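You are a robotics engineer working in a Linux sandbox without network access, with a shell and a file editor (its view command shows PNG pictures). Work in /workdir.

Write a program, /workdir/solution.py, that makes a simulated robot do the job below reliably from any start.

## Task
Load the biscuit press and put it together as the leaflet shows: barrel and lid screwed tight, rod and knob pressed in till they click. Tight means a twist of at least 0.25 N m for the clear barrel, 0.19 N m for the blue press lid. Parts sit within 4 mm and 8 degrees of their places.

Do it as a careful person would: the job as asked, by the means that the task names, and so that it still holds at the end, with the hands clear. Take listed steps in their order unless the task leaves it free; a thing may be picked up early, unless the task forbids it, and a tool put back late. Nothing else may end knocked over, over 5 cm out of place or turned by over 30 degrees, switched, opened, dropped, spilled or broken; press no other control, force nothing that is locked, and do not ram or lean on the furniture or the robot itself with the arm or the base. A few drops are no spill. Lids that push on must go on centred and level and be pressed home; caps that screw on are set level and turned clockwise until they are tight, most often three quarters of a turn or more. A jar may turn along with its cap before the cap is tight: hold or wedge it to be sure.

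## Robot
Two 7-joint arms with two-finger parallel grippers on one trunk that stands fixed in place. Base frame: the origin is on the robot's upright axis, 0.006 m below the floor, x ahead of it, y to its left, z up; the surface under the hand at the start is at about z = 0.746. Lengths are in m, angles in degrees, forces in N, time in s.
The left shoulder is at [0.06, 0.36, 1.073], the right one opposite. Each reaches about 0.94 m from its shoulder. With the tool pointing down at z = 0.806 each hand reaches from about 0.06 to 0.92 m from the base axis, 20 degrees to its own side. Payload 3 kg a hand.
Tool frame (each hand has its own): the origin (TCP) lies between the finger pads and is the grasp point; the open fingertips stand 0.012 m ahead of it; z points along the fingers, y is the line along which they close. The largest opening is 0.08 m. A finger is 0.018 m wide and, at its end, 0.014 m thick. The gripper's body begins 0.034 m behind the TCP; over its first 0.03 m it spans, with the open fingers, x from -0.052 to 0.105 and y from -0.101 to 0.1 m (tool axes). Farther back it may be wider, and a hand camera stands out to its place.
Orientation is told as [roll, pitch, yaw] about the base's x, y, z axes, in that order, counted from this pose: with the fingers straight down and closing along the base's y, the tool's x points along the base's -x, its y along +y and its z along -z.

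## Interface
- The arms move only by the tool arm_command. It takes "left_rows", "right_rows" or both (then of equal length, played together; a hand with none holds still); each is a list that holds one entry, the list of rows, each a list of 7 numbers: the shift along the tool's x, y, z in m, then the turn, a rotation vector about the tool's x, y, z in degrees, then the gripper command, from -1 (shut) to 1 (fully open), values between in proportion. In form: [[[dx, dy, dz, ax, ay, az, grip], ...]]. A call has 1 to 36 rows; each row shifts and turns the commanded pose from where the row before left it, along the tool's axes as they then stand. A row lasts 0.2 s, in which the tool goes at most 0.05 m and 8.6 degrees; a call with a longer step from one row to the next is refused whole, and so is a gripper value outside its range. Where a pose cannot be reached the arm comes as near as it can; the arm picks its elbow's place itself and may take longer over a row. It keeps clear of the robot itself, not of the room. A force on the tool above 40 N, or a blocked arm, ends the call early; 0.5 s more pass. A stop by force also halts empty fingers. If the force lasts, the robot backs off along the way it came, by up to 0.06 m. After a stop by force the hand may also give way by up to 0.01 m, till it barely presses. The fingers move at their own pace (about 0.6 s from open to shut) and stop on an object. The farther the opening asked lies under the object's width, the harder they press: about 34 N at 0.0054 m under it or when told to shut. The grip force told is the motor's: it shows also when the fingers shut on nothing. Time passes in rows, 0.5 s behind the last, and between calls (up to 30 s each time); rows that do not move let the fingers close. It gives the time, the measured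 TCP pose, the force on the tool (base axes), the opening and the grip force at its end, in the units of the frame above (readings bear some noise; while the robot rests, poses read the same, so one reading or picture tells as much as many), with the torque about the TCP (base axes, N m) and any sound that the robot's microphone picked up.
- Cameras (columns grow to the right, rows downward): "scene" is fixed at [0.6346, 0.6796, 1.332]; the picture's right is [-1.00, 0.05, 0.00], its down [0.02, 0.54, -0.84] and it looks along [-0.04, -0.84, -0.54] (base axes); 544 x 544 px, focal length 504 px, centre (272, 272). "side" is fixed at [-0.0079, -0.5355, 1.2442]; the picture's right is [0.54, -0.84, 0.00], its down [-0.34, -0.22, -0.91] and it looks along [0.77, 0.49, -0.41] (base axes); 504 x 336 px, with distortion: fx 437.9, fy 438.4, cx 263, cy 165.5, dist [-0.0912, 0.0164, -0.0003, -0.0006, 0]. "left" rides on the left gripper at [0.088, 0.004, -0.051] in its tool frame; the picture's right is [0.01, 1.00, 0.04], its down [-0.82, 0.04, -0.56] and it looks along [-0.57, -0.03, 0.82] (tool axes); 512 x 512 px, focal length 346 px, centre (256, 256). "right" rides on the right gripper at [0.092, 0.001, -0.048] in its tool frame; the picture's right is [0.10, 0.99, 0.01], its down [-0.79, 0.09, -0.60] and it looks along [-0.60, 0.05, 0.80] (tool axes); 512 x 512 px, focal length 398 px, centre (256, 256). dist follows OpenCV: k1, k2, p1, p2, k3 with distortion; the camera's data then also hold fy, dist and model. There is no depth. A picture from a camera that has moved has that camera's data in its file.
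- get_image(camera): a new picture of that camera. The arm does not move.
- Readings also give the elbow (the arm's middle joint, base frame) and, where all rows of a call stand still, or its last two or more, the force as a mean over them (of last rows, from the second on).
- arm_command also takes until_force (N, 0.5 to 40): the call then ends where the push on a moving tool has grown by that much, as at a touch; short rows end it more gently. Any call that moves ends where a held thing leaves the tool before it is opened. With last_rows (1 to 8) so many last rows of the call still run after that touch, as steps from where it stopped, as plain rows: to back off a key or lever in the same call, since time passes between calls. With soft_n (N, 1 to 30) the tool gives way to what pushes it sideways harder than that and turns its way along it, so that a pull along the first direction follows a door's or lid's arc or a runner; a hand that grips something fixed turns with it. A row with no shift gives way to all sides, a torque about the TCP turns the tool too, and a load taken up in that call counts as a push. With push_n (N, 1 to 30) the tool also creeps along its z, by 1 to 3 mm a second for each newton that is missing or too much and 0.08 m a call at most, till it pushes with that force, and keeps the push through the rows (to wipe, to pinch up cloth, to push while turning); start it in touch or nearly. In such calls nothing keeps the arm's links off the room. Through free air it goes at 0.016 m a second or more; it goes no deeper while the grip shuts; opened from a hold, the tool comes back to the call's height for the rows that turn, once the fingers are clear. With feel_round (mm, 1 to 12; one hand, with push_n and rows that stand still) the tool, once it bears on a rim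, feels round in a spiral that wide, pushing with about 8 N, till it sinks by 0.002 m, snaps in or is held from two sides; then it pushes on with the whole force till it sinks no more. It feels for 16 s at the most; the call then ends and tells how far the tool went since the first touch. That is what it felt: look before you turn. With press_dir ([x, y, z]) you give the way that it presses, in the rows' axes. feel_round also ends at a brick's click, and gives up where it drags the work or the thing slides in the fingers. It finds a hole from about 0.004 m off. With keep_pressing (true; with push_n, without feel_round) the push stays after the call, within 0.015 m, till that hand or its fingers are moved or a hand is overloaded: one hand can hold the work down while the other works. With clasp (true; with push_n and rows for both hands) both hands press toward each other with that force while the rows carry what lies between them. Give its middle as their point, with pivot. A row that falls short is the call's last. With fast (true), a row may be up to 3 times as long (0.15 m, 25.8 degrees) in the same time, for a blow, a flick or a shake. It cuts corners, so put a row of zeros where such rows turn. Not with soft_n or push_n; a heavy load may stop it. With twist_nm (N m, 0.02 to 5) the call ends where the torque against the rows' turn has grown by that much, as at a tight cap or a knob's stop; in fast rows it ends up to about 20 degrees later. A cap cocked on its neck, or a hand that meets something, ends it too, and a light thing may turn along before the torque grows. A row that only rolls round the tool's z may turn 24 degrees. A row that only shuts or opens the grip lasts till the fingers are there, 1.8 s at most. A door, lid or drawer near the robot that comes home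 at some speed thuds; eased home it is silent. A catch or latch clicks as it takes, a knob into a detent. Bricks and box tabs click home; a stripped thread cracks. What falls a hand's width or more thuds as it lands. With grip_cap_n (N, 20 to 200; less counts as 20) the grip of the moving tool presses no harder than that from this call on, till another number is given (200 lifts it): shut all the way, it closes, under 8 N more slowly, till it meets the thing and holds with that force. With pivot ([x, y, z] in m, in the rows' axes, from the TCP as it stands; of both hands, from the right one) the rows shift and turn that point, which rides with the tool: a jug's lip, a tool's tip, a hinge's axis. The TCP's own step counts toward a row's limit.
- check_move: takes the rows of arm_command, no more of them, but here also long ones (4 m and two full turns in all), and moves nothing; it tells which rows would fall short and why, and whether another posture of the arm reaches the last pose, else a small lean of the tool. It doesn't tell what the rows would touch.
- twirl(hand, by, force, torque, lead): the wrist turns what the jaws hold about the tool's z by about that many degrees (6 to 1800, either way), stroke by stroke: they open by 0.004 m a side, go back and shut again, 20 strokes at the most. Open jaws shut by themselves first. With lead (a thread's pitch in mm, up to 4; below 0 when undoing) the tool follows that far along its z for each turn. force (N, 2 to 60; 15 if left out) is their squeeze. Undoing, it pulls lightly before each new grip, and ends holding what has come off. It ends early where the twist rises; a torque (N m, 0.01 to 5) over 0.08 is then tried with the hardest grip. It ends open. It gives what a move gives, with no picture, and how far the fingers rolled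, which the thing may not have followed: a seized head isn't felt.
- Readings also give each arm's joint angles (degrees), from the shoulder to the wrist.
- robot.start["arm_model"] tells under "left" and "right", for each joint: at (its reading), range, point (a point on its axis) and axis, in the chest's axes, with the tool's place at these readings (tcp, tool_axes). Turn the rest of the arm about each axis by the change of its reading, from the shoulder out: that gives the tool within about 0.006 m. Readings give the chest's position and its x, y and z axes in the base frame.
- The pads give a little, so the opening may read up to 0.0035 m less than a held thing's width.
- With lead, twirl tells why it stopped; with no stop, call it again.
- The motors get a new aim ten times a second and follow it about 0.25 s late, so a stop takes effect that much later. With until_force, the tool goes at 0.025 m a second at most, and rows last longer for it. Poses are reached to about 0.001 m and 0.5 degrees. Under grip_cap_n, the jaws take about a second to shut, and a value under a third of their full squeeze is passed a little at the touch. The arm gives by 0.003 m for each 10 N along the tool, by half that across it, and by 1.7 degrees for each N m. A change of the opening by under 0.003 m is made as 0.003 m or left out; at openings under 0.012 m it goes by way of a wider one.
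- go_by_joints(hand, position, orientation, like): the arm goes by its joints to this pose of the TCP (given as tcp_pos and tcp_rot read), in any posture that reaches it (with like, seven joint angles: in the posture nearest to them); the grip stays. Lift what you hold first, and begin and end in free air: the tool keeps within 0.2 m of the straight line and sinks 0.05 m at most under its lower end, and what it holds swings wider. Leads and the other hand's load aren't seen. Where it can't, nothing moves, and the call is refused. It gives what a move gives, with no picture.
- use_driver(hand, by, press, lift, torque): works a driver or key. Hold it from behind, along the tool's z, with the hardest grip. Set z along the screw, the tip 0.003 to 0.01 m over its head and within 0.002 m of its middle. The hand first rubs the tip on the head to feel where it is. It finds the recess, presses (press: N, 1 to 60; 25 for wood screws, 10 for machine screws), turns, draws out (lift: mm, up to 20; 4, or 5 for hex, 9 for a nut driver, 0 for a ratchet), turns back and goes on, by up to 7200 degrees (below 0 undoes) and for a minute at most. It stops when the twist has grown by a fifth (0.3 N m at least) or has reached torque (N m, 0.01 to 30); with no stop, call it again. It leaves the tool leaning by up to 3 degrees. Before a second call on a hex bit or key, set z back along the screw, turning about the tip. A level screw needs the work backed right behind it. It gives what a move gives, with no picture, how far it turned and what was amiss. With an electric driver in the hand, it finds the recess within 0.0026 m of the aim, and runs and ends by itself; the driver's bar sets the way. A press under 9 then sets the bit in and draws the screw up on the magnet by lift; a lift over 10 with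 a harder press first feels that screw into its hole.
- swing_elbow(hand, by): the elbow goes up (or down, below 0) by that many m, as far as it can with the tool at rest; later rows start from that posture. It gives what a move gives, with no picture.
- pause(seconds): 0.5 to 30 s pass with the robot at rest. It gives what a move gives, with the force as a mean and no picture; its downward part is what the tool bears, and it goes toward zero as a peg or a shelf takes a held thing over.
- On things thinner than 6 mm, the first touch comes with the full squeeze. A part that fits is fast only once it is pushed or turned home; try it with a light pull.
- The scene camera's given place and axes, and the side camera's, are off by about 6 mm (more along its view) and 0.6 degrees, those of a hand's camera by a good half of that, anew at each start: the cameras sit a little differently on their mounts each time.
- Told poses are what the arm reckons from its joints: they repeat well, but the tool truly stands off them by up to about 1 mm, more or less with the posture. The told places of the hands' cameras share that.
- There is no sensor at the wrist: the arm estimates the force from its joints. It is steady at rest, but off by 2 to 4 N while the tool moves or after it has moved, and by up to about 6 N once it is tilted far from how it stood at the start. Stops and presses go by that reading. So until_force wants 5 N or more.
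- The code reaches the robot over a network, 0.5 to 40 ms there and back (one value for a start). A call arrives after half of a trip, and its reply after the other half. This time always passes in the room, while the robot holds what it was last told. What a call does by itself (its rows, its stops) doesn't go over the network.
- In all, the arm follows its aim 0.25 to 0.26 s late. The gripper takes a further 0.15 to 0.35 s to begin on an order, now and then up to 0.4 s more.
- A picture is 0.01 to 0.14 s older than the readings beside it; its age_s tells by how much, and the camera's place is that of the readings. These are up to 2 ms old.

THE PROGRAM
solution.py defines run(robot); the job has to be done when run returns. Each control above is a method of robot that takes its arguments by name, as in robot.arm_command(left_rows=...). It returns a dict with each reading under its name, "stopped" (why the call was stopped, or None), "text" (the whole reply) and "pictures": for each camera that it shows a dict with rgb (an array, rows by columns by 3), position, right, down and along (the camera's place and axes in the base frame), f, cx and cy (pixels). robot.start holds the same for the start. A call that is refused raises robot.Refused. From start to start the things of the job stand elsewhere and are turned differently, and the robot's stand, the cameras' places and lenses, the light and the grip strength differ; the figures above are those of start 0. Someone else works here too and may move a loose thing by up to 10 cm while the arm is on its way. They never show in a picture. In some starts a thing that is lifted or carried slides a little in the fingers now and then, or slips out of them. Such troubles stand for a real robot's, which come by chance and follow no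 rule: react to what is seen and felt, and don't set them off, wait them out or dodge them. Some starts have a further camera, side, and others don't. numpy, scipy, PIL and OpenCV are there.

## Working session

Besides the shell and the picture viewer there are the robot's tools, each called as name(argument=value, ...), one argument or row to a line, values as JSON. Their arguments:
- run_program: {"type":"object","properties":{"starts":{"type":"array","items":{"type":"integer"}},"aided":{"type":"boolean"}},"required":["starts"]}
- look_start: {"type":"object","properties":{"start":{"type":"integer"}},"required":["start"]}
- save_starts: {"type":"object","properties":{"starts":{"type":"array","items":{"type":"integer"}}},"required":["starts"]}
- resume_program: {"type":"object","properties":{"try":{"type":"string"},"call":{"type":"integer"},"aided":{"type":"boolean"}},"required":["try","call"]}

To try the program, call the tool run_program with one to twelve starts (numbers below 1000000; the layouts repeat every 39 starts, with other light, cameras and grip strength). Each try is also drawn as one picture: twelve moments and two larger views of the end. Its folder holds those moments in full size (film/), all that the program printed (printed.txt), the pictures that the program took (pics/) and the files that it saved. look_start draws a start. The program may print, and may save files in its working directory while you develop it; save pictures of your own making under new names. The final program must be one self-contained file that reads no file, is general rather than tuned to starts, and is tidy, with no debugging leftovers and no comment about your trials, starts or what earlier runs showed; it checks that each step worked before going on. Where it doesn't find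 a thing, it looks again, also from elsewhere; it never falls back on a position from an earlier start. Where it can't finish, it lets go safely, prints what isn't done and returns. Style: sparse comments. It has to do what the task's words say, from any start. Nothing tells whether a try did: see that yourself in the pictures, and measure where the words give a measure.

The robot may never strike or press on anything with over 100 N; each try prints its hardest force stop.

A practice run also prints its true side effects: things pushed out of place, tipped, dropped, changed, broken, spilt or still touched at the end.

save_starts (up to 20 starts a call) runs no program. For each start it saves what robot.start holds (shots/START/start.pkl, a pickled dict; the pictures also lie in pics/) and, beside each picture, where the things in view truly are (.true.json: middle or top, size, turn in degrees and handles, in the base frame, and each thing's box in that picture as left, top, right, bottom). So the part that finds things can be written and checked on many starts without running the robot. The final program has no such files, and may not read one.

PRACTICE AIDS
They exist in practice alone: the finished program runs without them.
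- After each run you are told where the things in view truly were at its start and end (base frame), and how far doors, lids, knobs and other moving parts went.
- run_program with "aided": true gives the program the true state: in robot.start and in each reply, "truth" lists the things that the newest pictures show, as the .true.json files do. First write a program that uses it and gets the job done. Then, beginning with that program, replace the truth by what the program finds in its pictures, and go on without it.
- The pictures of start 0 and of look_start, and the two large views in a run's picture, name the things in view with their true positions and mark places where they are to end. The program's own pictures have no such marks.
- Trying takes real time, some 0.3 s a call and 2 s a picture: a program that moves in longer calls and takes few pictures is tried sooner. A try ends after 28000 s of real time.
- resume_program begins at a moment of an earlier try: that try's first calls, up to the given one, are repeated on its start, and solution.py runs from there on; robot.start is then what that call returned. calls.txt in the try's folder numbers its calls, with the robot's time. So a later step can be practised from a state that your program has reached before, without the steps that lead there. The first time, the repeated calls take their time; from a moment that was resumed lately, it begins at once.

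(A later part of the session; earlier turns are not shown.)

```bash
cd /workdir && cat dev/task.py
```

```text
# In nominal mm: the width at which a part is gripped, how far below its top the pads' middle goes,
# the height of its bottom in the finished press, and how much higher it stands when only set in place.
Fitting = collections.namedtuple("Fitting", "width depth seat proud")
FITTINGS = {
    "foot": Fitting(57, 10, 0, 0),
    "disc": Fitting(48, 2, 12.5, 0),
    "barrel": Fitting(46, 13, 15.5, 6),
    "dough": Fitting(39, 11.5, 15.5, 0),
    "piston": Fitting(20, 1.5, 95.5, 0),
    "rod": Fitting(8, 15, 107.5, 1.3),
    "lid": Fitting(57, 8, 105.5, 6.5),
    "collar": Fitting(23, 0.5, 131.5, 0),
    "handle": Fitting(22, 5, 171.5, 0),
    "knob": Fitting(23, 7, 189.5, 1),
}
YAWS = range(-180, 180, 15)
LID_TILT = 43
PITCH = 0.003
TIGHT = 0.55


def top_of(part):
    return part.centre + Z * (part.surface()[:, 2].max() - part.centre[2])


def heading(vector):
    return np.degrees(np.arctan2(vector[1], vector[0]))


def pads_at(point, yaw, tilt):
    return backed(tool_pose(point, yaw, tilt), 0.0035)


class Job:
    def __init__(self, robot):
        Part.scale = 1.0
        self.rig = Rig(robot)
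        self.arms = self.rig.arms
        self.scene = Scene()
        self.plan = Planner(self.scene)
        self.parts, self.press = self.scene.parts, self.scene.press

    # Looking

    def survey(self, aside=0.0):
        stations = []
        for arm in self.arms:
            self.plan.park(arm.other)
            for x, y, lean in ((0.45, 0.36, 52), (0.6, 0.38, 22), (0.6, 0.13, 22), (0.45, 0.1, 52), (0.38, 0.13, 12), (0.38, 0.38, 12)):
                tool = self.plan.station(arm, x + aside, y + aside, lean)
                views = []
                with contextlib.suppress(Cramped):
                    for step in (-X, 0 * X, Y * arm.sign):
                        self.plan.travel(arm, shift(step * 0.045) @ tool, OPEN)
                        views.append(arm.view())
                    stations.append((views[1], views[0], views[2]))
        self.scene.read(stations)

    def view(self, arm):
        view = arm.view()
        for part in arm.load:
            view.blank(part.surface() * 1.06 - part.centre * 0.06)
        return view

    def circle_round(self, arm, part, tool, near=0.05):
        """Two pictures down the tool's axis, rolled against each other, so that the camera's errors cancel."""
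        for held, grip in arm.load.items():
            shell = held.surface(grip) - arm.eye
            near = max(near, arm.eye[2] + (shell[:, 2] * (arm.eye[0] + part.radius + 0.004) / -shell[:, 0]).max())
        aimed = shift(top_of(part) - tool[:3, 3]) @ tool
        options = [(400 * extra + 0.5 * (90 - abs(roll)), arm,
                    [backed(aimed, near + extra) @ turn(Z * angle) for angle in np.linspace(roll, 0, 7)])
                   for extra in (0, 0.025, 0.055, 0.1, 0.16) for roll in (90, -90, 60, -60, 35, -35)]
        opening = None if arm.load else OPEN
        poses = self.plan.choose(options, opening or arm.width)[1]
        self.plan.travel(arm, poses[0], opening)
        first = self.view(arm)
        if not arm.move(poses[-1], swing=15):
            raise Trouble(f"the {arm.side} arm stopped on its way")
        return [first, self.view(arm)]

    def locate(self, arm, part, tool):
        views = self.circle_round(arm, part, tool)
        result = fit([part], views, [0.01, 0.01, 0.0007, 0, 0, 5 * part.directed, 0.01], arm.mount_slack, roam=0.012)
        if result.score < 0.2:
            self.scene.mistakes[part].append(part.centre)
            raise Trouble(f"the {part.name} is not where it was seen")
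        part.pose = result.motion @ part.pose

    def locate_press(self, arm, views):
        marks = [part for part in self.press if part.name not in ("disc", "dough")]
        result = fit(marks, views, [0.01, 0.01, 0, 0, 0, 0, 0], arm.mount_slack, cover=self.press, roam=0.012)
        if result.score < 0.2:
            raise Trouble("the press is not where it was")
        for part in self.press:
            part.pose = result.motion @ part.pose

    def calibrate(self, arm):
        """Fits the camera's mount and the parts' scale to pictures of the foot from all round."""
        foot = self.parts["foot"]
        self.plan.park(arm.other)
        views = (self.circle_round(arm, foot, tool_pose(foot.centre, 0), 0.15)
                 + self.circle_round(arm, foot, tool_pose(foot.centre, 30 * arm.sign))
                 + self.circle_round(arm, foot, tool_pose(foot.centre, -170 * arm.sign)))
        result = fit([foot], views, [0.01, 0.01, 0, 0, 0, 0, 0.01], arm.mount_slack, roam=0.012)
        if result.score < 0.2:
            raise Trouble("the foot is not where it was put")
        foot.pose = result.motion @ foot.pose
        arm.mount_error += result.mount
        arm.mount_slack = (0.0005, 0.05)

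    def touch_table(self, spot):
        start = spot + Z * (self.scene.table + 0.03)
        arm, (tool, _) = self.plan.choose([(0, arm, [tool_pose(start, yaw), tool_pose(start - Z * 0.018, yaw)])
                                           for arm in self.arms for yaw in YAWS], 0)
        self.plan.park(arm.other)
        self.plan.travel(arm, tool, 0)
        while not arm.move(raised(tool, -0.035), step=0.002, until_force=6):
            level = arm.pose[2, 3]
            arm.nudge(-Z * 0.002)
            if level - arm.pose[2, 3] < 0.001:
                self.scene.set_table(arm.pose[2, 3] - 0.012)
                arm.move(tool)
                return
        arm.move(tool)
        raise Trouble("the table is not where it was seen")

    # Taking and putting

    def grasps(self, part, tilts):
        """Costs and tool poses for taking the part as it rests."""
        fitting = FITTINGS[part.name]
        if part.lying:
            options = []
            for end in (part.pose[:3, 2], -part.pose[:3, 2]):
                yaw = heading(end)
                point = part.centre + end * (part.length / 2 - 0.018)
                options += [(1.5 * abs(roll) - 0.5 * abs(tilt), turn(end * roll, point) @ pads_at(point, yaw + 180 * (tilt <= 0), tilt))
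                            for tilt in (45, 36, 0, -15, -25, -35) for roll in (0, 7, -7, 14, -14)]
            return options
        along = heading(part.pose[:3, 0])
        floor = self.scene.table + mm(25 * bool(part.stand)) + 0.002
        options = []
        for yaw in (along, along + 180) if part.bar else YAWS:
            for tilt in tilts:
                tool = pads_at(top_of(part) - Z * mm(fitting.depth), yaw, tilt)
                options.append((abs(tilt), raised(tool, max(0, floor - lowest(finger_boxes(0), tool)))))
        return options

    def choose_grasp(self, part, tilts, arms):
        width = mm(FITTINGS[part.name].width)
        options = [(cost, arm, [tool, raised(tool, top_of(part)[2] + 0.012 - lowest(finger_boxes(width), tool))])
                   for cost, tool in self.grasps(part, tilts) for arm in arms]
        with contextlib.suppress(Cramped):
            return width + 0.016, *self.plan.choose(options, width + 0.016, [part])
        return width + 0.007, *self.plan.choose(options, width + 0.007, [part])

    def pick(self, part, tilts=(0, 10, -10, 20, -20, 30, -28, 40)):
        _, arm, (tool, _) = self.choose_grasp(part, tilts, self.arms)
        self.plan.park(arm.other)
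        self.locate(arm, part, tool)
        opening, arm, (tool, above) = self.choose_grasp(part, tilts, [arm])
        self.plan.travel(arm, above, opening)
        self.reach(arm, tool, above)
        if not self.grip(arm, part):
            arm.jaws(opening)
            arm.move(above)
            raise Trouble(f"the fingers missed the {part.name}")
        if part.lying and (tool[:3, 3] - part.centre) @ part.pose[:3, 2] < 0:
            part.pose = part.pose @ turn(X * 180)
        grip = np.linalg.solve(arm.pose, part.pose)
        arm.load = {part: shift(-Y * grip[1, 3]) @ grip}
        arm.view()
        if not arm.nudge(Z * 0.03, step=0.01):
            raise Trouble(f"the {part.name} did not come up")
        return arm

    def reach(self, arm, goal, retreat):
        """Moves the open fingers round something, and backs out if they meet it."""
        for _ in range(2):
            if arm.trim(goal, step=0.005, until_force=7):
                return
        arm.move(retreat)
        raise Trouble("something is in the fingers' way")

    def grip(self, arm, part, width=None):
        width = mm(width or FITTINGS[part.name].width)
        if part.name != "dough":
            arm.jaws(0)
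            return abs(arm.width - width) < 0.003
        # The dough dents, so the fingers are driven to a width rather than shut.
        opening = width - 0.0035
        for _ in range(3):
            if not arm.jaws(opening):
                arm.opening = arm.width
            arm.follow([arm.aim] * 3)
            if arm.reading("finger_force") > 1.3:
                return True
            opening = arm.width - 0.0032
        return False

    def release(self, arm, rise=0.03):
        arm.load = {}
        arm.jaws(arm.width + 0.014)
        arm.nudge(Z * rise, step=0.015)

    def set_down(self, arm, wish):
        """Stands the held part upright on a free spot."""
        (part, grip), = arm.load.items()
        part.stand = 0
        options = []
        for rank, spot in enumerate(itertools.islice(self.scene.free_spots(wish, [part]), 5)):
            for yaw in YAWS:
                tool = self.scene.resting(part, shift(spot) @ turn(Z * yaw)) @ np.linalg.inv(grip)
                options.append((10 * rank, arm, [raised(tool, 0.012), tool, raised(tool, 0.04)]))
        above, tool, _ = self.plan.choose(options, arm.width + 0.014)[1]
        self.plan.travel(arm, above)
        arm.trim(raised(tool, -0.004), step=0.002, until_force=5)
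        part.pose = self.scene.resting(part, shift(part.centre - (tool @ grip)[:3, 3]) @ tool @ grip)
        self.release(arm, 0.04)

    def take(self, part):
        """Picks a part up the way its fitting needs, by way of a free spot if it lies or is hard to get at."""
        tilts = {"barrel": [(0,)], "lid": [(LID_TILT,)]}.get(part.name, [])
        for _ in range(3):
            if not part.lying:
                with contextlib.suppress(Cramped):
                    return self.pick(part, *tilts)
            arm = self.pick(part)
            self.set_down(arm, (0.52, 0.22 * arm.sign))
        raise Trouble(f"the {part.name} cannot be taken")

    def summit(self):
        return max(top_of(part)[2] for part in self.press)

    def seat(self, part, proud=0):
        """The height of the part's middle in the press."""
        return self.scene.table + mm(FITTINGS[part.name].seat + proud) + part.length / 2

    def add(self, name, onto):
        part, mate = self.parts[name], self.parts[onto]
        arm = self.take(part)
        grip = arm.load[part]
        summit = self.summit()

        def holding(yaw):
            return shift([*top_of(mate)[:2], summit + part.length / 2]) @ turn(Z * yaw) @ np.linalg.inv(grip)

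        # The handle goes crosswise to the hand that will steady the rod.
        yaws = (0, 10, -10, 180, 170, -170) if part.bar else YAWS
        options = [(0, arm, [raised(holding(yaw), 0.03), backed(holding(yaw), 0.06) @ turn(Z * roll)]) for yaw in yaws for roll in (60, -60)]
        tool = self.plan.choose(options, arm.width)[1][0]
        yaw = heading((tool @ grip)[:3, 0])
        views = self.circle_round(arm, mate, tool)
        self.locate_press(arm, views)
        if onto in ("piston", "rod"):
            mate.pose = fit([mate], views, [0.002, 0.002, 0.001, 0, 0, 0, 0], arm.mount_slack, cover=self.press, roam=0.002).motion @ mate.pose
        entry = holding(yaw)
        depth = summit + part.length / 2 - self.seat(part, FITTINGS[name].proud)
        if name in ("disc", "dough", "piston"):
            depth = min(depth, lowest(finger_boxes(0), entry) - summit - (0.004 if name == "dough" else 0.001))
        elif name == "collar":
            depth = entry[2, 3] + 0.028 - summit
        self.plan.travel(arm, raised(entry, max(0, -depth) + 0.012))
        self.sink(arm, raised(entry, max(0, -depth)), max(0, depth))
        self.release(arm)
        part.pose = shift([*mate.centre[:2], self.seat(part, FITTINGS[name].proud)]) @ turn(Z * yaw)
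        self.press.append(part)
        self.check(arm, part)

    def sink(self, arm, entry, depth):
        """Lowers the held part from the entry pose, feeling for the way in."""
        for height in (0.007, 0.003):
            arm.trim(raised(entry, height))
        across = entry[:3, 1]
        along = np.cross(across, Z)
        for a, b in ((0, 0), (0.8, 0), (-0.8, 0), (0, 0.8), (0, -0.8), (1.6, 0), (-1.6, 0), (1, 1), (-1, -1), (1, -1), (-1, 1)):
            goal = shift((a * along + b * across) / 1000 - Z * depth) @ entry
            if a or b:
                arm.nudge(Z * 0.005)
                arm.trim(raised(goal, arm.pose[2, 3] - goal[2, 3] - 0.001))
            while True:
                if arm.trim(goal, step=0.003, until_force=5) or arm.pose[2, 3] - goal[2, 3] < 0.0015:
                    return
                level = arm.pose[2, 3]
                arm.nudge(-Z * 0.003, step=0.001)
                if level - arm.pose[2, 3] < 0.0013:
                    break
        arm.trim(raised(entry, 0.02))
        raise Trouble("the part does not go in")

    def check(self, arm, part):
        views = self.circle_round(arm, max(self.press, key=lambda other: top_of(other)[2]), tool_pose(part.centre, -30 * arm.sign))
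        self.locate_press(arm, views)
        cover = [other for other in self.press if other.name != "barrel" or part.name != "dough"]
        result = fit([part], views, [0.001, 0.001, 0.01, 0, 0, 10 * part.directed, 0], arm.mount_slack, cover=cover, roam=0.012)
        return result

    # Work for two hands

    def steady(self, holder, part, height, width, yaws=(90, 80, 100, 70, 110), tilts=(88,), back=0):
        """Grips the press from the side at that height."""
        def poses(yaw, tilt):
            tool = backed(pads_at([*part.centre[:2], height], yaw * holder.sign, tilt), back)
            return [backed(tool, 0.09), backed(tool, 0.04), tool]

        opening = min(OPEN, mm(width) + 0.04)
        options = [(0.7 * abs(yaw - yaws[0]) + 3 * abs(tilt - tilts[0]), holder, poses(yaw, tilt)) for yaw in yaws for tilt in tilts]
        start, near, tool = self.plan.choose(options, opening, self.press, alone=True)[1]
        self.plan.travel(holder, start, opening)
        before = part.centre
        self.locate_press(holder, [self.view(holder)])
        start, near, tool = shift(part.centre - before) @ [start, near, tool]
        holder.move(near, step=0.02)
        self.reach(holder, tool, start)
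        for _ in range(3):
            if self.grip(holder, part, width):
                return
            holder.jaws(opening)
            holder.nudge(Z * 0.0015)
        holder.move(backed(holder.aim, 0.09))
        raise Trouble(f"the {part.name} could not be held")

    def let_go(self, holder):
        holder.aim = holder.pose
        holder.jaws(holder.width + 0.04)
        holder.move(backed(holder.aim, 0.09), step=0.02)

    def enclose(self, arm, part, tool):
        """Brings the open fingers down round a part of the press."""
        above = raised(tool, max(0.035, self.summit() - tool[2, 3] - 0.015))
        self.plan.travel(arm, above, 2 * part.radius + 0.02)
        self.reach(arm, tool, above)

    def screw(self, arm, part, middle, span, turned=0, holder=None):
        """Turns the part clockwise, stroke by stroke: until it is tight against the holder, or without one until it is nearly home."""
        def at(angle, depth=0):
            return turn(Z * angle, part.centre) @ raised(middle, -depth - sunk)

        def twist():
            return abs(holder.reading("torque")[2] - slack)

        sunk = 0
        for _ in range(18):
            arm.jaws(2 * part.radius + 0.02)
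            angle = (middle[:3, :3] @ between(middle, arm.pose)[1])[2]
            arm.aim = arm.pose
            arm.move(*[at(a) for a in np.linspace(angle, span / 2, int(abs(span / 2 - angle) / 8) + 2)[1:]])
            slack = holder and holder.reading("torque")[2]
            if not self.grip(arm, part):
                raise Trouble(f"the fingers missed the {part.name}")
            arm.move(at(span / 2, 0.003))
            level, angle, bound = arm.pose[2, 3], span / 2, False
            while angle > 8 - span / 2 and not bound:
                pace = 8 if turned < 500 else 3
                if arm.move(*[at(a, 0.003 + PITCH * (span / 2 - a) / 360) for a in np.arange(angle - pace, -span / 2 - 1, -pace)], twist_nm=0.5):
                    break
                bound = not holder
                for step in range(12 * bool(holder)):
                    arm.move(turn(Z * -1.5, part.centre) @ arm.aim)
                    if twist() > TIGHT:
                        return sunk + level - arm.pose[2, 3]
                    if step > 3 and twist() < 0.2:
                        break
                angle = (middle[:3, :3] @ between(middle, arm.pose)[1])[2]
            sunk += level - arm.pose[2, 3]
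            turned += span
            arm.nudge(Z * (arm.pose[2, 3] - arm.aim[2, 3]))
            if not holder and (bound or turned >= 720 and sunk > 0.004):
                return sunk
        raise Trouble(f"the {part.name} does not get tight")

    def tighten_barrel(self):
        foot, barrel = self.parts["foot"], self.parts["barrel"]
        arm = max(self.arms, key=lambda one: one.sign * foot.centre[1])
        holder = arm.other
        self.plan.park(holder)
        self.check(arm, barrel)
        middle = pads_at(top_of(barrel) - Z * mm(FITTINGS["barrel"].depth), -90 * arm.sign, 0)
        self.enclose(arm, barrel, middle)
        barrel.pose = raised(barrel.pose, -self.screw(arm, barrel, middle, 120))
        standing = arm.pose
        arm.load = {part: np.linalg.solve(standing, part.pose) for part in self.press}
        lift = 0.12
        arm.move(raised(standing, 0.01), raised(middle, lift), step=0.02)
        load, arm.load = arm.load, {}
        self.steady(holder, foot, foot.centre[2], 57)
        self.screw(arm, barrel, arm.pose, 80, 720, holder)
        self.let_go(holder)
        arm.load = load
        arm.trim(raised(arm.pose, standing[2, 3] - arm.pose[2, 3] + 0.006), step=0.02)
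        arm.nudge(-Z * 0.016, step=0.002, until_force=5)
        self.release(arm)
        for part in self.press:
            part.pose = shift([*part.centre[:2], self.seat(part)])

    def tighten_lid(self):
        barrel, lid = self.parts["barrel"], self.parts["lid"]
        arm = max(self.arms, key=lambda one: one.sign * lid.centre[1])
        holder = arm.other
        self.plan.park(holder)
        self.check(arm, lid)
        middle = pads_at(top_of(lid) - Z * mm(FITTINGS["lid"].depth), 68 * arm.sign, LID_TILT)
        self.enclose(arm, lid, middle)
        self.steady(holder, barrel, self.scene.table + mm(105.5) - 0.02, 46, (100, 90, 110, 120), (88, 83))
        self.screw(arm, lid, middle, 80, 0, holder)
        arm.aim = arm.pose
        arm.jaws(OPEN)
        arm.move(middle, raised(middle, 0.06), step=0.02)
        self.let_go(holder)
        lid.pose[2, 3] = self.seat(lid)

    def click(self, name, held, height, width, **hold):
        """Presses a part home with shut fingertips, while the other hand takes the load off the dough."""
        part = self.parts[name]
        arm = max(self.arms, key=lambda one: one.sign * part.centre[1])
        holder = arm.other
        self.plan.park(arm)
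        self.steady(holder, self.parts[held], self.scene.table + height, width, **hold)
        # Turned askew to the holder, the hand passes beside the holder's camera.
        options = [(0, arm, [tool_pose(top_of(part) + Z * 0.022, heading(-holder.pose[:3, 2]) + askew)]) for askew in (42, -42)]
        above = self.plan.choose(options, 0, self.press, alone=True)[1][0]
        self.plan.travel(arm, raised(above, 0.03), 0)
        arm.trim(above, step=0.015)
        clicks = self.rig.clicks
        arm.trim(raised(above, -0.02), step=0.002, until_force=6)
        for _ in range(14):
            arm.nudge(-Z * 0.002, step=0.001)
            if self.rig.clicks > clicks or abs(arm.reading("force")[2]) > 33:
                break
        arm.move(raised(above, 0.04), step=0.015)
        self.let_go(holder)
        if self.rig.clicks == clicks:
            raise Trouble(f"the {name} did not click")
        part.pose[2, 3] = self.seat(part)

    # The job

    def stand_foot(self):
        foot = self.parts["foot"]
        self.touch_table(next(self.scene.free_spots((0.5, 0))))
        arm = self.take(foot)
        self.set_down(arm, (0.5, 0))
        for each in (arm, arm.other):
            self.calibrate(each)
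        self.press.append(foot)

    def steps(self):
        return [
            ("look over the table", self.survey),
            ("stand the foot", self.stand_foot),
            ("lay in the star disc", lambda: self.add("disc", "foot")),
            ("set in the barrel", lambda: self.add("barrel", "foot")),
            ("screw the barrel tight", self.tighten_barrel),
            ("load the dough", lambda: self.add("dough", "barrel")),
            ("put in the piston", lambda: self.add("piston", "barrel")),
            ("set in the rod", lambda: self.add("rod", "piston")),
            ("click the rod home", lambda: self.click("rod", "piston", mm(115.5) + 0.011, 20)),
            ("set on the lid", lambda: self.add("lid", "rod")),
            ("screw the lid tight", self.tighten_lid),
            ("slip on the collar", lambda: self.add("collar", "rod")),
            ("slip on the handle", lambda: self.add("handle", "rod")),
            ("set on the knob", lambda: self.add("knob", "rod")),
            ("click the knob home", lambda: self.click("knob", "rod", mm(161), 11, tilts=(92,), back=0.002)),
        ]
```

```bash
cd /workdir; ls runs | tail -8; grep -v "travel " runs/028_start133/printed.txt | cut -c1-220 | head -150
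```

```text
027_start132
027_start133
027_start134
027_start135
027_start136
028_start121
028_start124
028_start133
STEP look over the table
 > survey 0
  fit read lid [65, 71] at [626.8 -226.1 751.8] moved [1.8 1.4 1.4] err [1.8 1.9 -0.2] grow 1.0% mount [-1.3 0.0 -2.0] [-0.23 0.03 -0.24] score 0.83
  fit read dough [29, 35] at [578.0 252.0 778.9] moved [0.5 -0.5 -0.2] err [1.0 0.0 -0.1] grow -0.4% mount [-0.9 0.1 -1.5] [0.10 0.24 -0.24] score 0.73
  fit read disc [23, 35] at [715.4 332.7 773.5] moved [0.4 0.2 2.1] err [1.4 0.7 2.5] grow -0.4% mount [-0.2 0.0 -1.9] [0.02 0.09 -0.39] score 0.79
  fit read piston [59, 65] at [750.5 -3.9 751.6] moved [-2.0 1.1 -1.1] err [-0.5 0.1 -1.4] grow 1.4% mount [-0.5 -0.2 -2.0] [-0.18 0.17 -0.13] score 0.72
  fit read knob [53, 59] at [845.6 196.5 746.7] moved [-1.9 1.5 -1.5] err [-0.4 -0.5 -1.3] grow -6.4% mount [0.2 0.3 -0.9] [-0.07 -0.03 -0.07] score 0.67
  fit read collar [53, 59] at [817.7 126.3 747.1] moved [-2.3 1.3 -0.6] err [-0.3 -0.7 -0.9] grow -5.1% mount [0.7 -0.0 -1.6] [-0.05 0.06 -0.05] score 0.70
  fit read foot [53, 59] at [721.9 112.1 751.8] moved [-3.1 -0.4 0.5] err [-2.1 -1.9 0.8] grow -0.6% mount [1.4 -0.1 -1.9] [-0.02 0.04 -0.13] score 0.78
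  fit read handle [65, 71] at [612.2 -76.0 748.5] moved [2.2 1.5 1.8] err [1.2 0.0 2.5] grow -3.2% mount [-1.1 -0.9 -2.1] [-0.19 -0.03 -0.21] score 0.62
  fit read rod [29, 35] at [711.5 258.2 790.4] moved [-1.0 -1.8 1.4] err [1.5 -0.8 1.4] grow 0.8% mount [-0.1 0.1 -0.9] [0.05 0.02 -0.22] score 0.29
  fit read barrel [53, 59] at [619.4 64.9 764.2] moved [-0.6 -0.1 1.6] err [-0.6 -0.1 1.2] grow -0.2% mount [0.8 0.1 -2.1] [-0.14 -0.05 -0.09] score 0.50
STEP stand the foot
  . 75 stand_foot/touch_table r 18 92.7 [374.6 -42.6 750.7] [-0.2 0.1 0.0] F [-1.0 0.5 3.6] Tz 0.03 0.13 w [0.0] 22.6 !! {'stopped': 'stopped in row 11 (right hand)'}
  . 76 touch_table/nudge r 1 93.4 [374.6 -42.6 750.6] [-0.1 0.1 0.0] F [-2.0 -1.1 8.5] Tz 0.02 0.12 w [0.0] 22.4 
  . 77 stand_foot/touch_table r 1 94.2 [376.2 -39.5 768.5] [-0.1 0.1 0.1] F [-0.5 0.1 0.7] Tz -0.08 0.11 w [0.0] 22.3 
 > pick 77 foot
  . 81 locate/circle_round l 6 105.8 [730.0 110.4 813.2] [-0.2 9.9 -14.8] F [0.8 -0.9 -0.1] Tz 0.12 -0.2 w [80.0] 0.0 
  fit locate foot [80, 82] at [725.0 113.2 751.2] moved [3.1 1.0 0.0] err [1.0 -0.8 0.2] grow 0.1% mount [0.1 2.4 0.5] [-0.01 0.07 -0.03] score 0.69
  . 84 reach/trim l 7 109.1 [724.8 113.8 756.7] [0.3 -0.1 -15.2] F [0.5 -0.9 2.8] Tz 0.24 -0.23 w [73.1] 0.1 
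  . 85 grip/jaws l 1 111.2 [724.8 113.6 756.8] [0.2 -0.1 -15.2] F [0.4 -0.8 2.4] Tz 0.23 -0.23 w [58.6] 29.2 
  . 87 pick/nudge l 3 112.4 [724.2 113.9 786.8] [0.3 0.0 -15.2] F [-0.5 -1.4 -2.5] Tz -0.07 -0.23 w [58.6] 29.2 
 > set_down 87 left 
  . 89 set_down/trim l 8 119.9 [376.1 -41.2 756.5] [0.0 -0.2 -15.1] F [1.7 0.7 2.3] Tz 0.29 -0.12 w [58.6] 29.3 !! {'stopped': 'stopped in row 8 (left hand): '}
  . 90 release/jaws l 1 120.8 [376.1 -41.2 756.6] [0.0 -0.2 -15.1] F [1.8 0.4 2.5] Tz 0.29 -0.11 w [72.5] 0.0 
  . 91 release/nudge l 3 122.1 [376.1 -40.9 796.5] [0.1 -0.2 -15.1] F [-0.2 1.2 0.9] Tz -0.02 -0.12 w [72.5] 0.1 
 > calibrate 91 left
  . 94 calibrate/circle_round l 6 127.0 [376.6 -41.3 913.8] [0.1 0.2 0.3] F [1.4 0.3 0.4] Tz 0.07 -0.07 w [79.6] 0.1 
  . 98 calibrate/circle_round l 6 132.0 [377.0 -41.0 814.4] [-0.2 -0.1 30.0] F [1.6 0.1 0.5] Tz 0.06 -0.06 w [79.6] 0.1 
  . 102 calibrate/circle_round l 6 138.1 [376.8 -41.2 814.6] [0.0 0.2 -170.4] F [1.1 -0.9 0.4] Tz 0.07 -0.05 w [79.6] 0.1 
  fit calibrate foot [101, 103] at [376.0 -40.8 751.2] moved [-0.4 0.5 0.0] err [-0.0 -0.8 0.2] grow 0.2% mount [1.0 2.2 -0.2] [0.23 0.06 -0.04] score 0.76
 > calibrate 103 right
  . 107 calibrate/circle_round r 6 150.2 [375.1 -41.7 914.2] [0.3 -0.1 0.0] F [0.9 0.6 1.5] Tz -0.01 0.02 w [80.0] 0.1 
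  . 111 calibrate/circle_round r 6 155.3 [376.6 -41.5 814.0] [-0.3 0.2 -30.2] F [0.5 -0.6 0.2] Tz 0.04 0.04 w [80.0] 0.0 
  . 115 calibrate/circle_round r 6 162.3 [375.2 -39.8 813.5] [0.1 0.2 170.1] F [1.0 -0.6 2.6] Tz 0.03 0.0 w [80.0] 0.0 
  fit calibrate foot [114, 116] at [375.9 -39.4 751.2] moved [-0.1 1.3 0.0] err [-0.1 0.6 0.2] grow -0.3% mount [0.3 1.0 -2.2] [-0.16 -0.03 -0.03] score 0.80
STEP lay in the star disc
 > add 116 disc foot
 > pick 116 disc
  . 120 locate/circle_round l 6 174.2 [714.0 333.2 847.2] [-0.2 0.2 30.0] F [0.5 0.0 1.0] Tz 0.16 0.01 w [79.6] 0.1 
  fit locate disc [119, 121] at [715.3 332.2 771.3] moved [-0.1 -0.5 -0.0] err [1.3 0.2 0.3] grow 0.2% mount [-0.1 0.2 -0.0] [-0.00 -0.00 -0.00] score 0.81
  . 123 reach/trim l 4 176.9 [715.2 332.6 777.4] [0.2 0.0 30.2] F [1.0 0.8 3.3] Tz 0.21 0.07 w [64.6] 0.0 
  . 124 grip/jaws l 1 178.7 [715.1 332.5 777.2] [0.2 0.0 30.1] F [1.0 1.2 3.2] Tz 0.21 0.07 w [46.7] 28.9 
  . 126 pick/nudge l 3 180.7 [715.2 331.9 807.2] [0.2 0.0 30.1] F [-0.2 0.6 -0.2] Tz -0.15 0.06 w [46.7] 29.2 
  . 129 add/circle_round l 6 188.0 [375.5 -39.7 822.4] [-0.1 0.0 14.6] F [0.3 0.1 1.1] Tz 0.22 -0.02 w [46.5] 29.8 
  fit locate_press foot [128, 130] at [376.4 -41.0 751.2] moved [0.5 -1.6 0.0] err [0.4 -1.0 0.2] grow 0.0% mount [-0.4 -0.2 0.2] [0.00 -0.00 0.00] score 0.70
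 > sink 131 left  
  . 132 sink/trim l 1 189.6 [376.5 -41.3 783.3] [0.3 0.0 15.0] F [-0.9 1.8 4.3] Tz 0.18 -0.1 w [46.5] 29.1 
  . 133 sink/trim l 1 190.4 [376.5 -40.8 779.9] [0.3 0.0 15.0] F [-0.1 0.0 3.7] Tz 0.21 -0.11 w [46.5] 29.3 
  . 134 sink/trim l 2 191.3 [376.3 -41.0 776.9] [0.0 0.0 15.3] F [0.8 0.5 3.3] Tz 0.18 -0.09 w [46.5] 28.7 
  . 135 release/jaws l 1 192.4 [376.3 -41.1 776.8] [0.0 0.0 15.3] F [0.9 0.5 3.6] Tz 0.17 -0.09 w [60.6] 0.2 
  . 136 release/nudge l 2 193.4 [376.2 -40.6 806.6] [0.0 0.0 15.3] F [-0.3 -0.3 -0.5] Tz -0.03 -0.11 w [60.6] 0.1 
  . 139 check/circle_round l 6 199.6 [375.7 -40.7 813.7] [0.0 -0.2 -29.9] F [0.4 -0.6 1.8] Tz 0.14 -0.03 w [79.6] 0.1 
  fit locate_press foot [138, 140] at [376.4 -40.8 751.2] moved [-0.0 0.2 0.0] err [0.4 -0.8 0.2] grow 0.0% mount [-0.6 -0.0 0.4] [0.00 0.00 0.00] score 0.78
  fit check disc [138, 140] at [376.2 -40.7 755.4] moved [-0.2 0.1 2.7] err [0.2 -0.7 3.4] grow 0.0% mount [0.0 0.1 0.0] [-0.00 0.00 -0.00] score 0.52
STEP set in the barrel
 > add 140 barrel foot
 > pick 140 barrel
  . 143 locate/circle_round l 6 206.7 [633.3 63.9 834.1] [0.0 -15.4 178.9] F [2.0 -0.7 -0.1] Tz 0.1 -0.05 w [79.6] 0.0 
  fit locate barrel [142, 144] at [619.7 64.7 762.7] moved [0.2 -0.2 0.1] err [-0.3 -0.3 -0.3] grow 0.9% mount [-0.2 -0.7 0.1] [0.01 -0.01 0.01] score 0.57
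  . 146 reach/trim l 10 210.7 [652.9 64.4 765.7] [-0.2 -14.8 179.7] F [1.4 0.8 2.2] Tz 0.19 -0.06 w [62.7] 0.0 
  . 147 grip/jaws l 1 212.3 [652.9 64.8 766.5] [-0.1 -15.1 179.6] F [1.1 0.2 0.7] Tz 0.11 -0.06 w [47.7] 28.8 
  . 149 pick/nudge l 3 213.5 [652.7 64.8 796.4] [-0.1 -15.1 179.6] F [1.6 0.9 -1.2] Tz 0.09 -0.06 w [47.7] 29.3 
 > set_down 149 left 
  . 151 set_down/trim l 8 222.2 [439.6 188.4 822.2] [1.4 74.9 -88.7] F [7.5 0.8 6.4] Tz 0.87 -0.04 w [47.7] 28.9 !! {'stopped': 'stopped in row 8 (left hand): '}
  . 152 release/jaws l 1 223.3 [439.6 188.4 822.3] [-0.4 74.8 -90.4] F [7.5 1.2 6.3] Tz 0.9 -0.04 w [61.7] 0.1 
  . 153 release/nudge l 3 224.4 [439.5 188.7 862.1] [-0.6 74.7 -90.6] F [8.0 -0.1 2.3] Tz 0.81 -0.04 w [61.7] 0.1 
 > pick 153 barrel 
  . 156 locate/circle_round l 6 232.1 [440.1 192.2 889.9] [0.4 0.0 -89.5] F [0.6 0.6 2.0] Tz 0.08 -0.01 w [79.7] 0.2 
  fit locate barrel [155, 157] at [439.5 189.1 789.1] moved [-0.3 -3.1 0.1] err [0.5 -1.9 -0.9] grow 1.3% mount [-0.3 -0.0 0.0] [0.00 -0.01 0.00] score 0.68
  . 159 reach/trim l 7 235.5 [440.0 189.3 829.1] [-0.2 -0.1 -90.0] F [-0.9 0.7 2.6] Tz 0.25 -0.01 w [62.7] 0.1 
  . 160 grip/jaws l 1 237.1 [440.1 189.2 829.3] [-0.2 -0.1 -90.0] F [-0.9 0.4 2.5] Tz 0.24 -0.01 w [48.6] 28.8 
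  . 162 pick/nudge l 3 238.3 [440.2 189.4 859.3] [-0.2 -0.1 -90.0] F [0.2 -0.5 -1.0] Tz -0.1 -0.01 w [48.6] 29.1 
  . 165 add/circle_round l 6 243.3 [376.7 -41.4 973.4] [-0.2 0.0 -90.3] F [0.3 1.0 0.1] Tz 0.16 0.06 w [48.6] 29.0 
  fit locate_press foot [164, 166] at [376.5 -40.3 751.2] moved [0.1 0.5 0.0] err [0.5 -0.3 0.2] grow 0.0% mount [-0.6 0.2 -0.4] [-0.01 -0.03 -0.00] score 0.86
 > sink 167 left  
  . 168 sink/trim l 1 245.3 [377.0 -39.8 861.1] [-0.2 -0.1 -90.0] F [1.1 0.1 1.9] Tz 0.22 0.04 w [48.6] 28.5 
  . 169 sink/trim l 1 246.0 [376.5 -40.9 857.3] [-0.3 -0.1 -90.0] F [-0.6 -0.1 2.3] Tz 0.21 0.03 w [48.6] 29.1 
  . 170 sink/trim l 3 247.2 [376.5 -40.1 850.9] [-0.2 -0.1 -90.0] F [-0.3 0.5 2.9] Tz 0.2 0.02 w [48.6] 28.9 
  . 171 release/jaws l 1 248.3 [376.5 -40.1 851.0] [-0.2 -0.1 -90.0] F [0.1 0.3 2.8] Tz 0.19 0.03 w [62.7] 0.0 
  . 172 release/nudge l 2 249.3 [376.1 -40.1 881.3] [-0.2 -0.1 -89.9] F [0.1 0.7 -0.4] Tz -0.1 0.03 w [62.7] 0.2 
  . 175 check/circle_round l 6 253.0 [377.0 -40.0 911.6] [0.4 -0.1 -29.7] F [0.9 1.4 2.2] Tz 0.03 0.01 w [79.6] 0.1 
  fit locate_press barrel [174, 176] at [375.9 -39.8 810.7] moved [-0.5 0.5 0.0] err [0.9 -0.8 -0.3] grow 0.0% mount [-0.9 0.3 1.2] [-0.01 0.02 -0.00] score 0.72
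  fit check barrel [174, 176] at [376.0 -39.8 812.3] moved [0.0 0.0 1.6] err [1.0 -0.8 1.3] grow 0.0% mount [-1.1 0.2 0.0] [-0.00 0.01 -0.00] score 0.69
STEP screw the barrel tight
 > tighten_barrel 176
  . 180 check/circle_round r 6 264.3 [376.7 -41.1 911.1] [-0.1 0.0 29.8] F [0.9 0.8 0.6] Tz 0.0 0.17 w [80.0] 0.1 
  fit locate_press barrel [179, 181] at [375.8 -39.2 810.7] moved [-0.2 0.6 0.0] err [0.8 -0.2 -0.3] grow 0.0% mount [-0.1 -0.6 0.7] [0.01 0.03 0.01] score 0.74
  fit check barrel [179, 181] at [375.3 -39.8 810.5] moved [-0.5 -0.7 -0.2] err [0.3 -0.8 -0.5] grow 0.0% mount [-0.6 -0.3 0.0] [0.02 -0.02 0.00] score 0.65
  . 183 reach/trim r 7 269.4 [375.5 -38.6 851.7] [-0.2 -0.1 89.7] F [1.0 0.6 2.1] Tz 0.15 0.18 w [67.9] 0.0 
 > screw 183 right barrel  
  . 184 screw/jaws r 1 270.1 [375.5 -38.7 851.7] [-0.1 -0.2 89.7] F [1.1 0.5 2.1] Tz 0.15 0.19 w [67.9] 0.1 
  . 185 tighten_barrel/screw r 8 272.3 [376.4 -39.2 851.6] [0.2 0.3 150.1] F [-1.1 0.1 1.7] Tz 0.03 0.14 w [67.9] 0.0 
  . 186 grip/jaws r 1 274.0 [376.2 -39.4 851.6] [0.2 0.4 150.1] F [-0.6 0.1 2.1] Tz 0.03 0.15 w [48.6] 29.2 
  . 187 tighten_barrel/screw r 1 274.7 [376.3 -39.3 851.6] [0.2 0.4 150.1] F [-2.9 -2.0 11.3] Tz 0.05 0.14 w [48.6] 29.2 
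  . 188 tighten_barrel/screw r 15 278.3 [377.3 -38.3 850.6] [0.0 0.0 30.4] F [-1.6 0.5 10.5] Tz 0.01 0.16 w [48.6] 28.7 
  . 189 screw/nudge r 1 279.1 [376.6 -38.9 850.5] [-0.1 -0.2 29.9] F [3.0 -1.9 4.9] Tz -0.03 0.16 w [48.6] 28.7 
  . 190 screw/jaws r 1 280.2 [376.2 -39.1 850.3] [-0.1 -0.2 29.9] F [-1.1 -2.1 2.2] Tz 0.01 0.16 w [67.6] 0.1 
  . 191 tighten_barrel/screw r 16 284.0 [375.7 -39.4 850.3] [0.4 0.1 150.4] F [0.9 -0.1 2.5] Tz -0.05 0.17 w [67.6] 0.1 
  . 192 grip/jaws r 1 285.6 [375.7 -39.7 850.4] [0.3 0.0 150.3] F [1.8 0.5 0.5] Tz -0.04 0.17 w [48.6] 28.9 
  . 193 tighten_barrel/screw r 1 286.4 [375.8 -39.0 850.2] [0.6 0.1 150.3] F [-1.1 -2.5 8.6] Tz -0.1 0.18 w [48.6] 29.5 
  . 194 tighten_barrel/screw r 15 290.3 [377.3 -39.8 849.5] [0.2 -0.2 30.1] F [1.9 -2.8 12.5] Tz -0.04 0.2 w [48.6] 29.2 
  . 195 screw/nudge r 1 291.0 [376.9 -39.3 849.7] [0.0 -0.2 30.1] F [2.4 -0.8 4.7] Tz -0.1 0.2 w [48.6] 28.8 
  . 196 screw/jaws r 1 292.2 [375.8 -39.6 848.4] [0.1 0.2 30.1] F [0.3 0.1 1.0] Tz -0.05 0.2 w [67.6] 0.0 
  . 197 tighten_barrel/screw r 15 295.7 [375.5 -38.8 850.1] [0.2 0.3 150.5] F [0.7 0.7 2.3] Tz -0.05 0.13 w [67.6] 0.1 
  . 198 grip/jaws r 1 297.4 [375.5 -39.0 850.1] [0.2 0.2 150.1] F [0.9 -0.4 2.7] Tz -0.05 0.13 w [48.6] 29.3 
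  . 199 tighten_barrel/screw r 1 298.1 [375.6 -39.0 850.1] [0.2 0.2 150.1] F [-1.7 -3.0 12.2] Tz -0.03 0.13 w [48.6] 29.7 
  . 200 tighten_barrel/screw r 15 301.6 [377.3 -38.9 849.0] [-0.2 0.1 30.3] F [1.4 -1.4 7.9] Tz 0.07 0.13 w [48.6] 28.7 
  . 201 screw/nudge r 1 303.1 [375.7 -38.1 849.0] [-0.4 0.0 30.3] F [0.9 -2.3 2.3] Tz 0.06 0.12 w [48.6] 29.3 
  . 202 screw/jaws r 1 304.3 [375.7 -38.1 849.0] [-0.3 0.0 30.3] F [0.4 -1.3 2.1] Tz 0.05 0.13 w [67.6] 0.0 
  . 203 tighten_barrel/screw r 15 307.8 [375.4 -38.8 848.8] [0.0 0.1 150.2] F [0.4 0.1 2.0] Tz -0.09 0.14 w [67.6] 0.1 
  . 204 grip/jaws r 1 309.7 [375.3 -39.2 848.6] [-0.1 0.1 149.7] F [-0.2 -0.4 2.9] Tz -0.1 0.13 w [48.6] 28.8 
  . 205 tighten_barrel/screw r 1 310.4 [375.4 -39.1 848.6] [0.0 0.1 149.7] F [-2.1 -2.5 11.6] Tz -0.1 0.13 w [48.6] 28.9 
  . 206 tighten_barrel/screw r 15 314.3 [376.1 -38.8 847.4] [-0.1 0.0 30.0] F [1.5 -2.6 9.7] Tz 0.14 0.12 w [48.6] 28.9 
  . 207 screw/nudge r 1 315.1 [375.7 -38.9 847.5] [-0.2 -0.2 29.9] F [2.8 -0.6 2.8] Tz 0.14 0.13 w [48.6] 28.8 
  . 208 screw/jaws r 1 316.2 [375.3 -39.2 846.6] [-0.2 -0.1 30.0] F [1.1 -0.4 0.4] Tz 0.13 0.13 w [67.6] 0.1 
  . 209 tighten_barrel/screw r 16 320.0 [376.0 -39.1 847.8] [0.0 -0.4 150.1] F [1.0 -0.2 2.0] Tz -0.03 0.12 w [67.6] 0.0 
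  . 210 grip/jaws r 1 321.6 [376.2 -39.1 847.8] [0.1 -0.4 149.8] F [2.0 0.6 1.6] Tz -0.05 0.12 w [48.6] 29.0 
  . 211 tighten_barrel/screw r 1 322.3 [376.2 -39.0 847.8] [0.2 -0.4 149.8] F [-0.3 -1.7 10.4] Tz -0.05 0.12 w [48.6] 29.1 
  . 212 tighten_barrel/screw r 15 325.9 [376.2 -38.0 846.7] [0.1 -0.4 29.9] F [-0.2 -0.5 10.6] Tz 0.11 0.11 w [48.6] 29.1 
  . 213 screw/nudge r 1 326.6 [375.9 -38.8 846.7] [0.2 -0.3 29.8] F [0.7 1.9 5.2] Tz 0.15 0.12 w [48.6] 29.2 
  . 214 screw/jaws r 1 327.8 [375.7 -39.0 846.4] [0.4 0.2 29.8] F [1.4 0.9 2.7] Tz 0.15 0.13 w [67.6] 0.1 
  . 215 tighten_barrel/screw r 16 331.5 [375.6 -39.1 846.4] [-0.2 0.3 149.9] F [0.3 0.1 1.5] Tz -0.03 0.12 w [67.6] 0.0 
  . 216 grip/jaws r 1 333.3 [375.7 -39.3 846.3] [-0.1 0.3 149.9] F [1.0 -0.3 1.6] Tz 0.03 0.12 w [48.6] 28.6 
  . 217 tighten_barrel/screw r 1 334.1 [375.7 -39.3 846.3] [-0.1 0.3 150.0] F [-1.5 -2.9 10.5] Tz -0.01 0.12 w [48.6] 29.4 
  . 218 tighten_barrel/screw r 36 341.8 [376.3 -39.3 845.6] [-0.2 0.0 42.0] F [2.4 -0.1 7.0] Tz 0.04 0.12 w [48.6] 28.8 
  . 219 tighten_barrel/screw r 4 343.2 [376.3 -39.2 845.5] [-0.2 0.0 29.9] F [-2.1 -0.5 7.2] Tz 0.04 0.12 w [48.6] 29.4 
  . 220 screw/nudge r 1 344.7 [376.4 -39.4 846.8] [-0.2 0.0 29.8] F [-1.3 0.4 0.6] Tz 0.01 0.12 w [48.6] 29.1 
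  . 221 run/tighten_barrel r 9 347.9 [375.5 -39.6 972.2] [0.0 0.1 89.9] F [0.6 0.1 -1.2] Tz -0.08 0.16 w [48.6] 29.0 
 > steady 221 left foot  
  fit locate_press barrel [223] at [375.1 -41.1 930.2] moved [0.3 -1.0 0.0] err [0.1 -2.1 -1.8] grow 0.0% mount [-0.2 -0.0 0.0] [-0.00 -0.00 -0.00] score 0.45
  . 224 tighten_barrel/steady l 3 353.3 [375.6 2.4 877.3] [4.9 88.0 95.0] F [0.6 -3.2 1.8] Tz -0.13 0.0 w [79.6] 0.0 
  . 225 reach/trim l 9 355.6 [374.5 -38.2 877.2] [4.5 88.0 94.6] F [1.9 -3.9 1.3] Tz -0.3 -0.01 w [79.6] 0.0 
  . 226 grip/jaws l 1 357.3 [375.0 -37.8 877.1] [3.5 88.0 93.6] F [1.9 -4.4 0.7] Tz -0.1 -0.07 w [57.3] 29.0 
 > screw 226 right barrel    left
  . 227 screw/jaws r 1 358.4 [375.6 -39.3 972.4] [0.0 0.0 89.9] F [1.4 -0.4 1.3] Tz -0.05 -0.17 w [67.6] 0.1 
  . 228 tighten_barrel/screw r 6 360.2 [375.0 -39.4 972.2] [0.1 0.0 130.0] F [0.7 0.5 2.3] Tz 0.02 -0.16 w [67.6] 0.1 
  . 229 grip/jaws r 1 361.8 [374.8 -39.4 972.3] [0.0 0.0 130.1] F [0.6 0.3 2.3] Tz 0.03 -0.19 w [47.8] 29.0 
  . 230 tighten_barrel/screw r 1 362.6 [374.8 -39.3 971.1] [0.1 0.0 130.1] F [0.4 -0.8 7.7] Tz 0.05 -0.08 w [47.8] 28.5 
  . 231 tighten_barrel/screw r 26 368.4 [376.4 -38.9 970.7] [0.3 0.1 52.0] F [-1.8 0.3 7.3] Tz 0.0 -0.32 w [47.8] 28.5 
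  . 232 screw/nudge r 1 369.1 [376.4 -39.3 971.6] [0.4 0.0 52.1] F [-3.3 1.2 5.2] Tz 0.04 -0.28 w [47.8] 28.7 
  . 233 screw/jaws r 1 371.1 [375.8 -39.5 971.9] [0.4 -0.1 52.1] F [0.4 0.0 2.3] Tz -0.01 -0.3 w [67.9] 0.0 
  . 234 tighten_barrel/screw r 10 373.6 [375.7 -39.5 970.9] [-0.2 0.4 130.1] F [0.4 0.6 2.1] Tz 0.13 -0.3 w [67.9] 0.0 
  . 235 grip/jaws r 1 375.3 [375.7 -39.5 971.0] [-0.2 0.4 129.8] F [1.1 -0.5 1.4] Tz 0.24 -0.26 w [48.5] 28.7 
  . 236 tighten_barrel/screw r 1 376.0 [376.0 -39.3 969.9] [-0.2 0.4 129.8] F [-0.6 -1.6 6.9] Tz 0.23 -0.21 w [48.5] 28.8 
  . 237 tighten_barrel/screw r 26 382.1 [377.2 -38.2 969.7] [0.3 0.1 64.4] F [0.0 -1.4 1.1] Tz -0.01 -0.21 w [47.1] 24.0 !! {'stopped': 'stopped in row 24 (right hand): the torque grew by the amount asked; the commanded 
  . 238 tighten_barrel/screw r 1 382.8 [377.1 -38.1 969.4] [0.3 0.1 63.6] F [0.0 -0.9 0.7] Tz 0.46 -0.68 w [47.1] 24.5 
  . 239 tighten_barrel/screw r 1 383.6 [377.0 -38.0 969.3] [0.3 0.1 62.9] F [1.4 0.4 1.3] Tz 0.77 -1.01 w [47.1] 24.3 
  . 240 let_go/jaws l 1 384.7 [374.5 -38.5 876.1] [4.9 87.8 93.8] F [-0.5 -4.6 1.7] Tz -0.14 0.04 w [80.0] 0.0 
  . 241 tighten_barrel/let_go l 5 386.3 [376.2 52.2 879.4] [4.4 87.8 93.5] F [0.7 -5.2 1.6] Tz -0.22 0.01 w [80.0] 0.0 
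```

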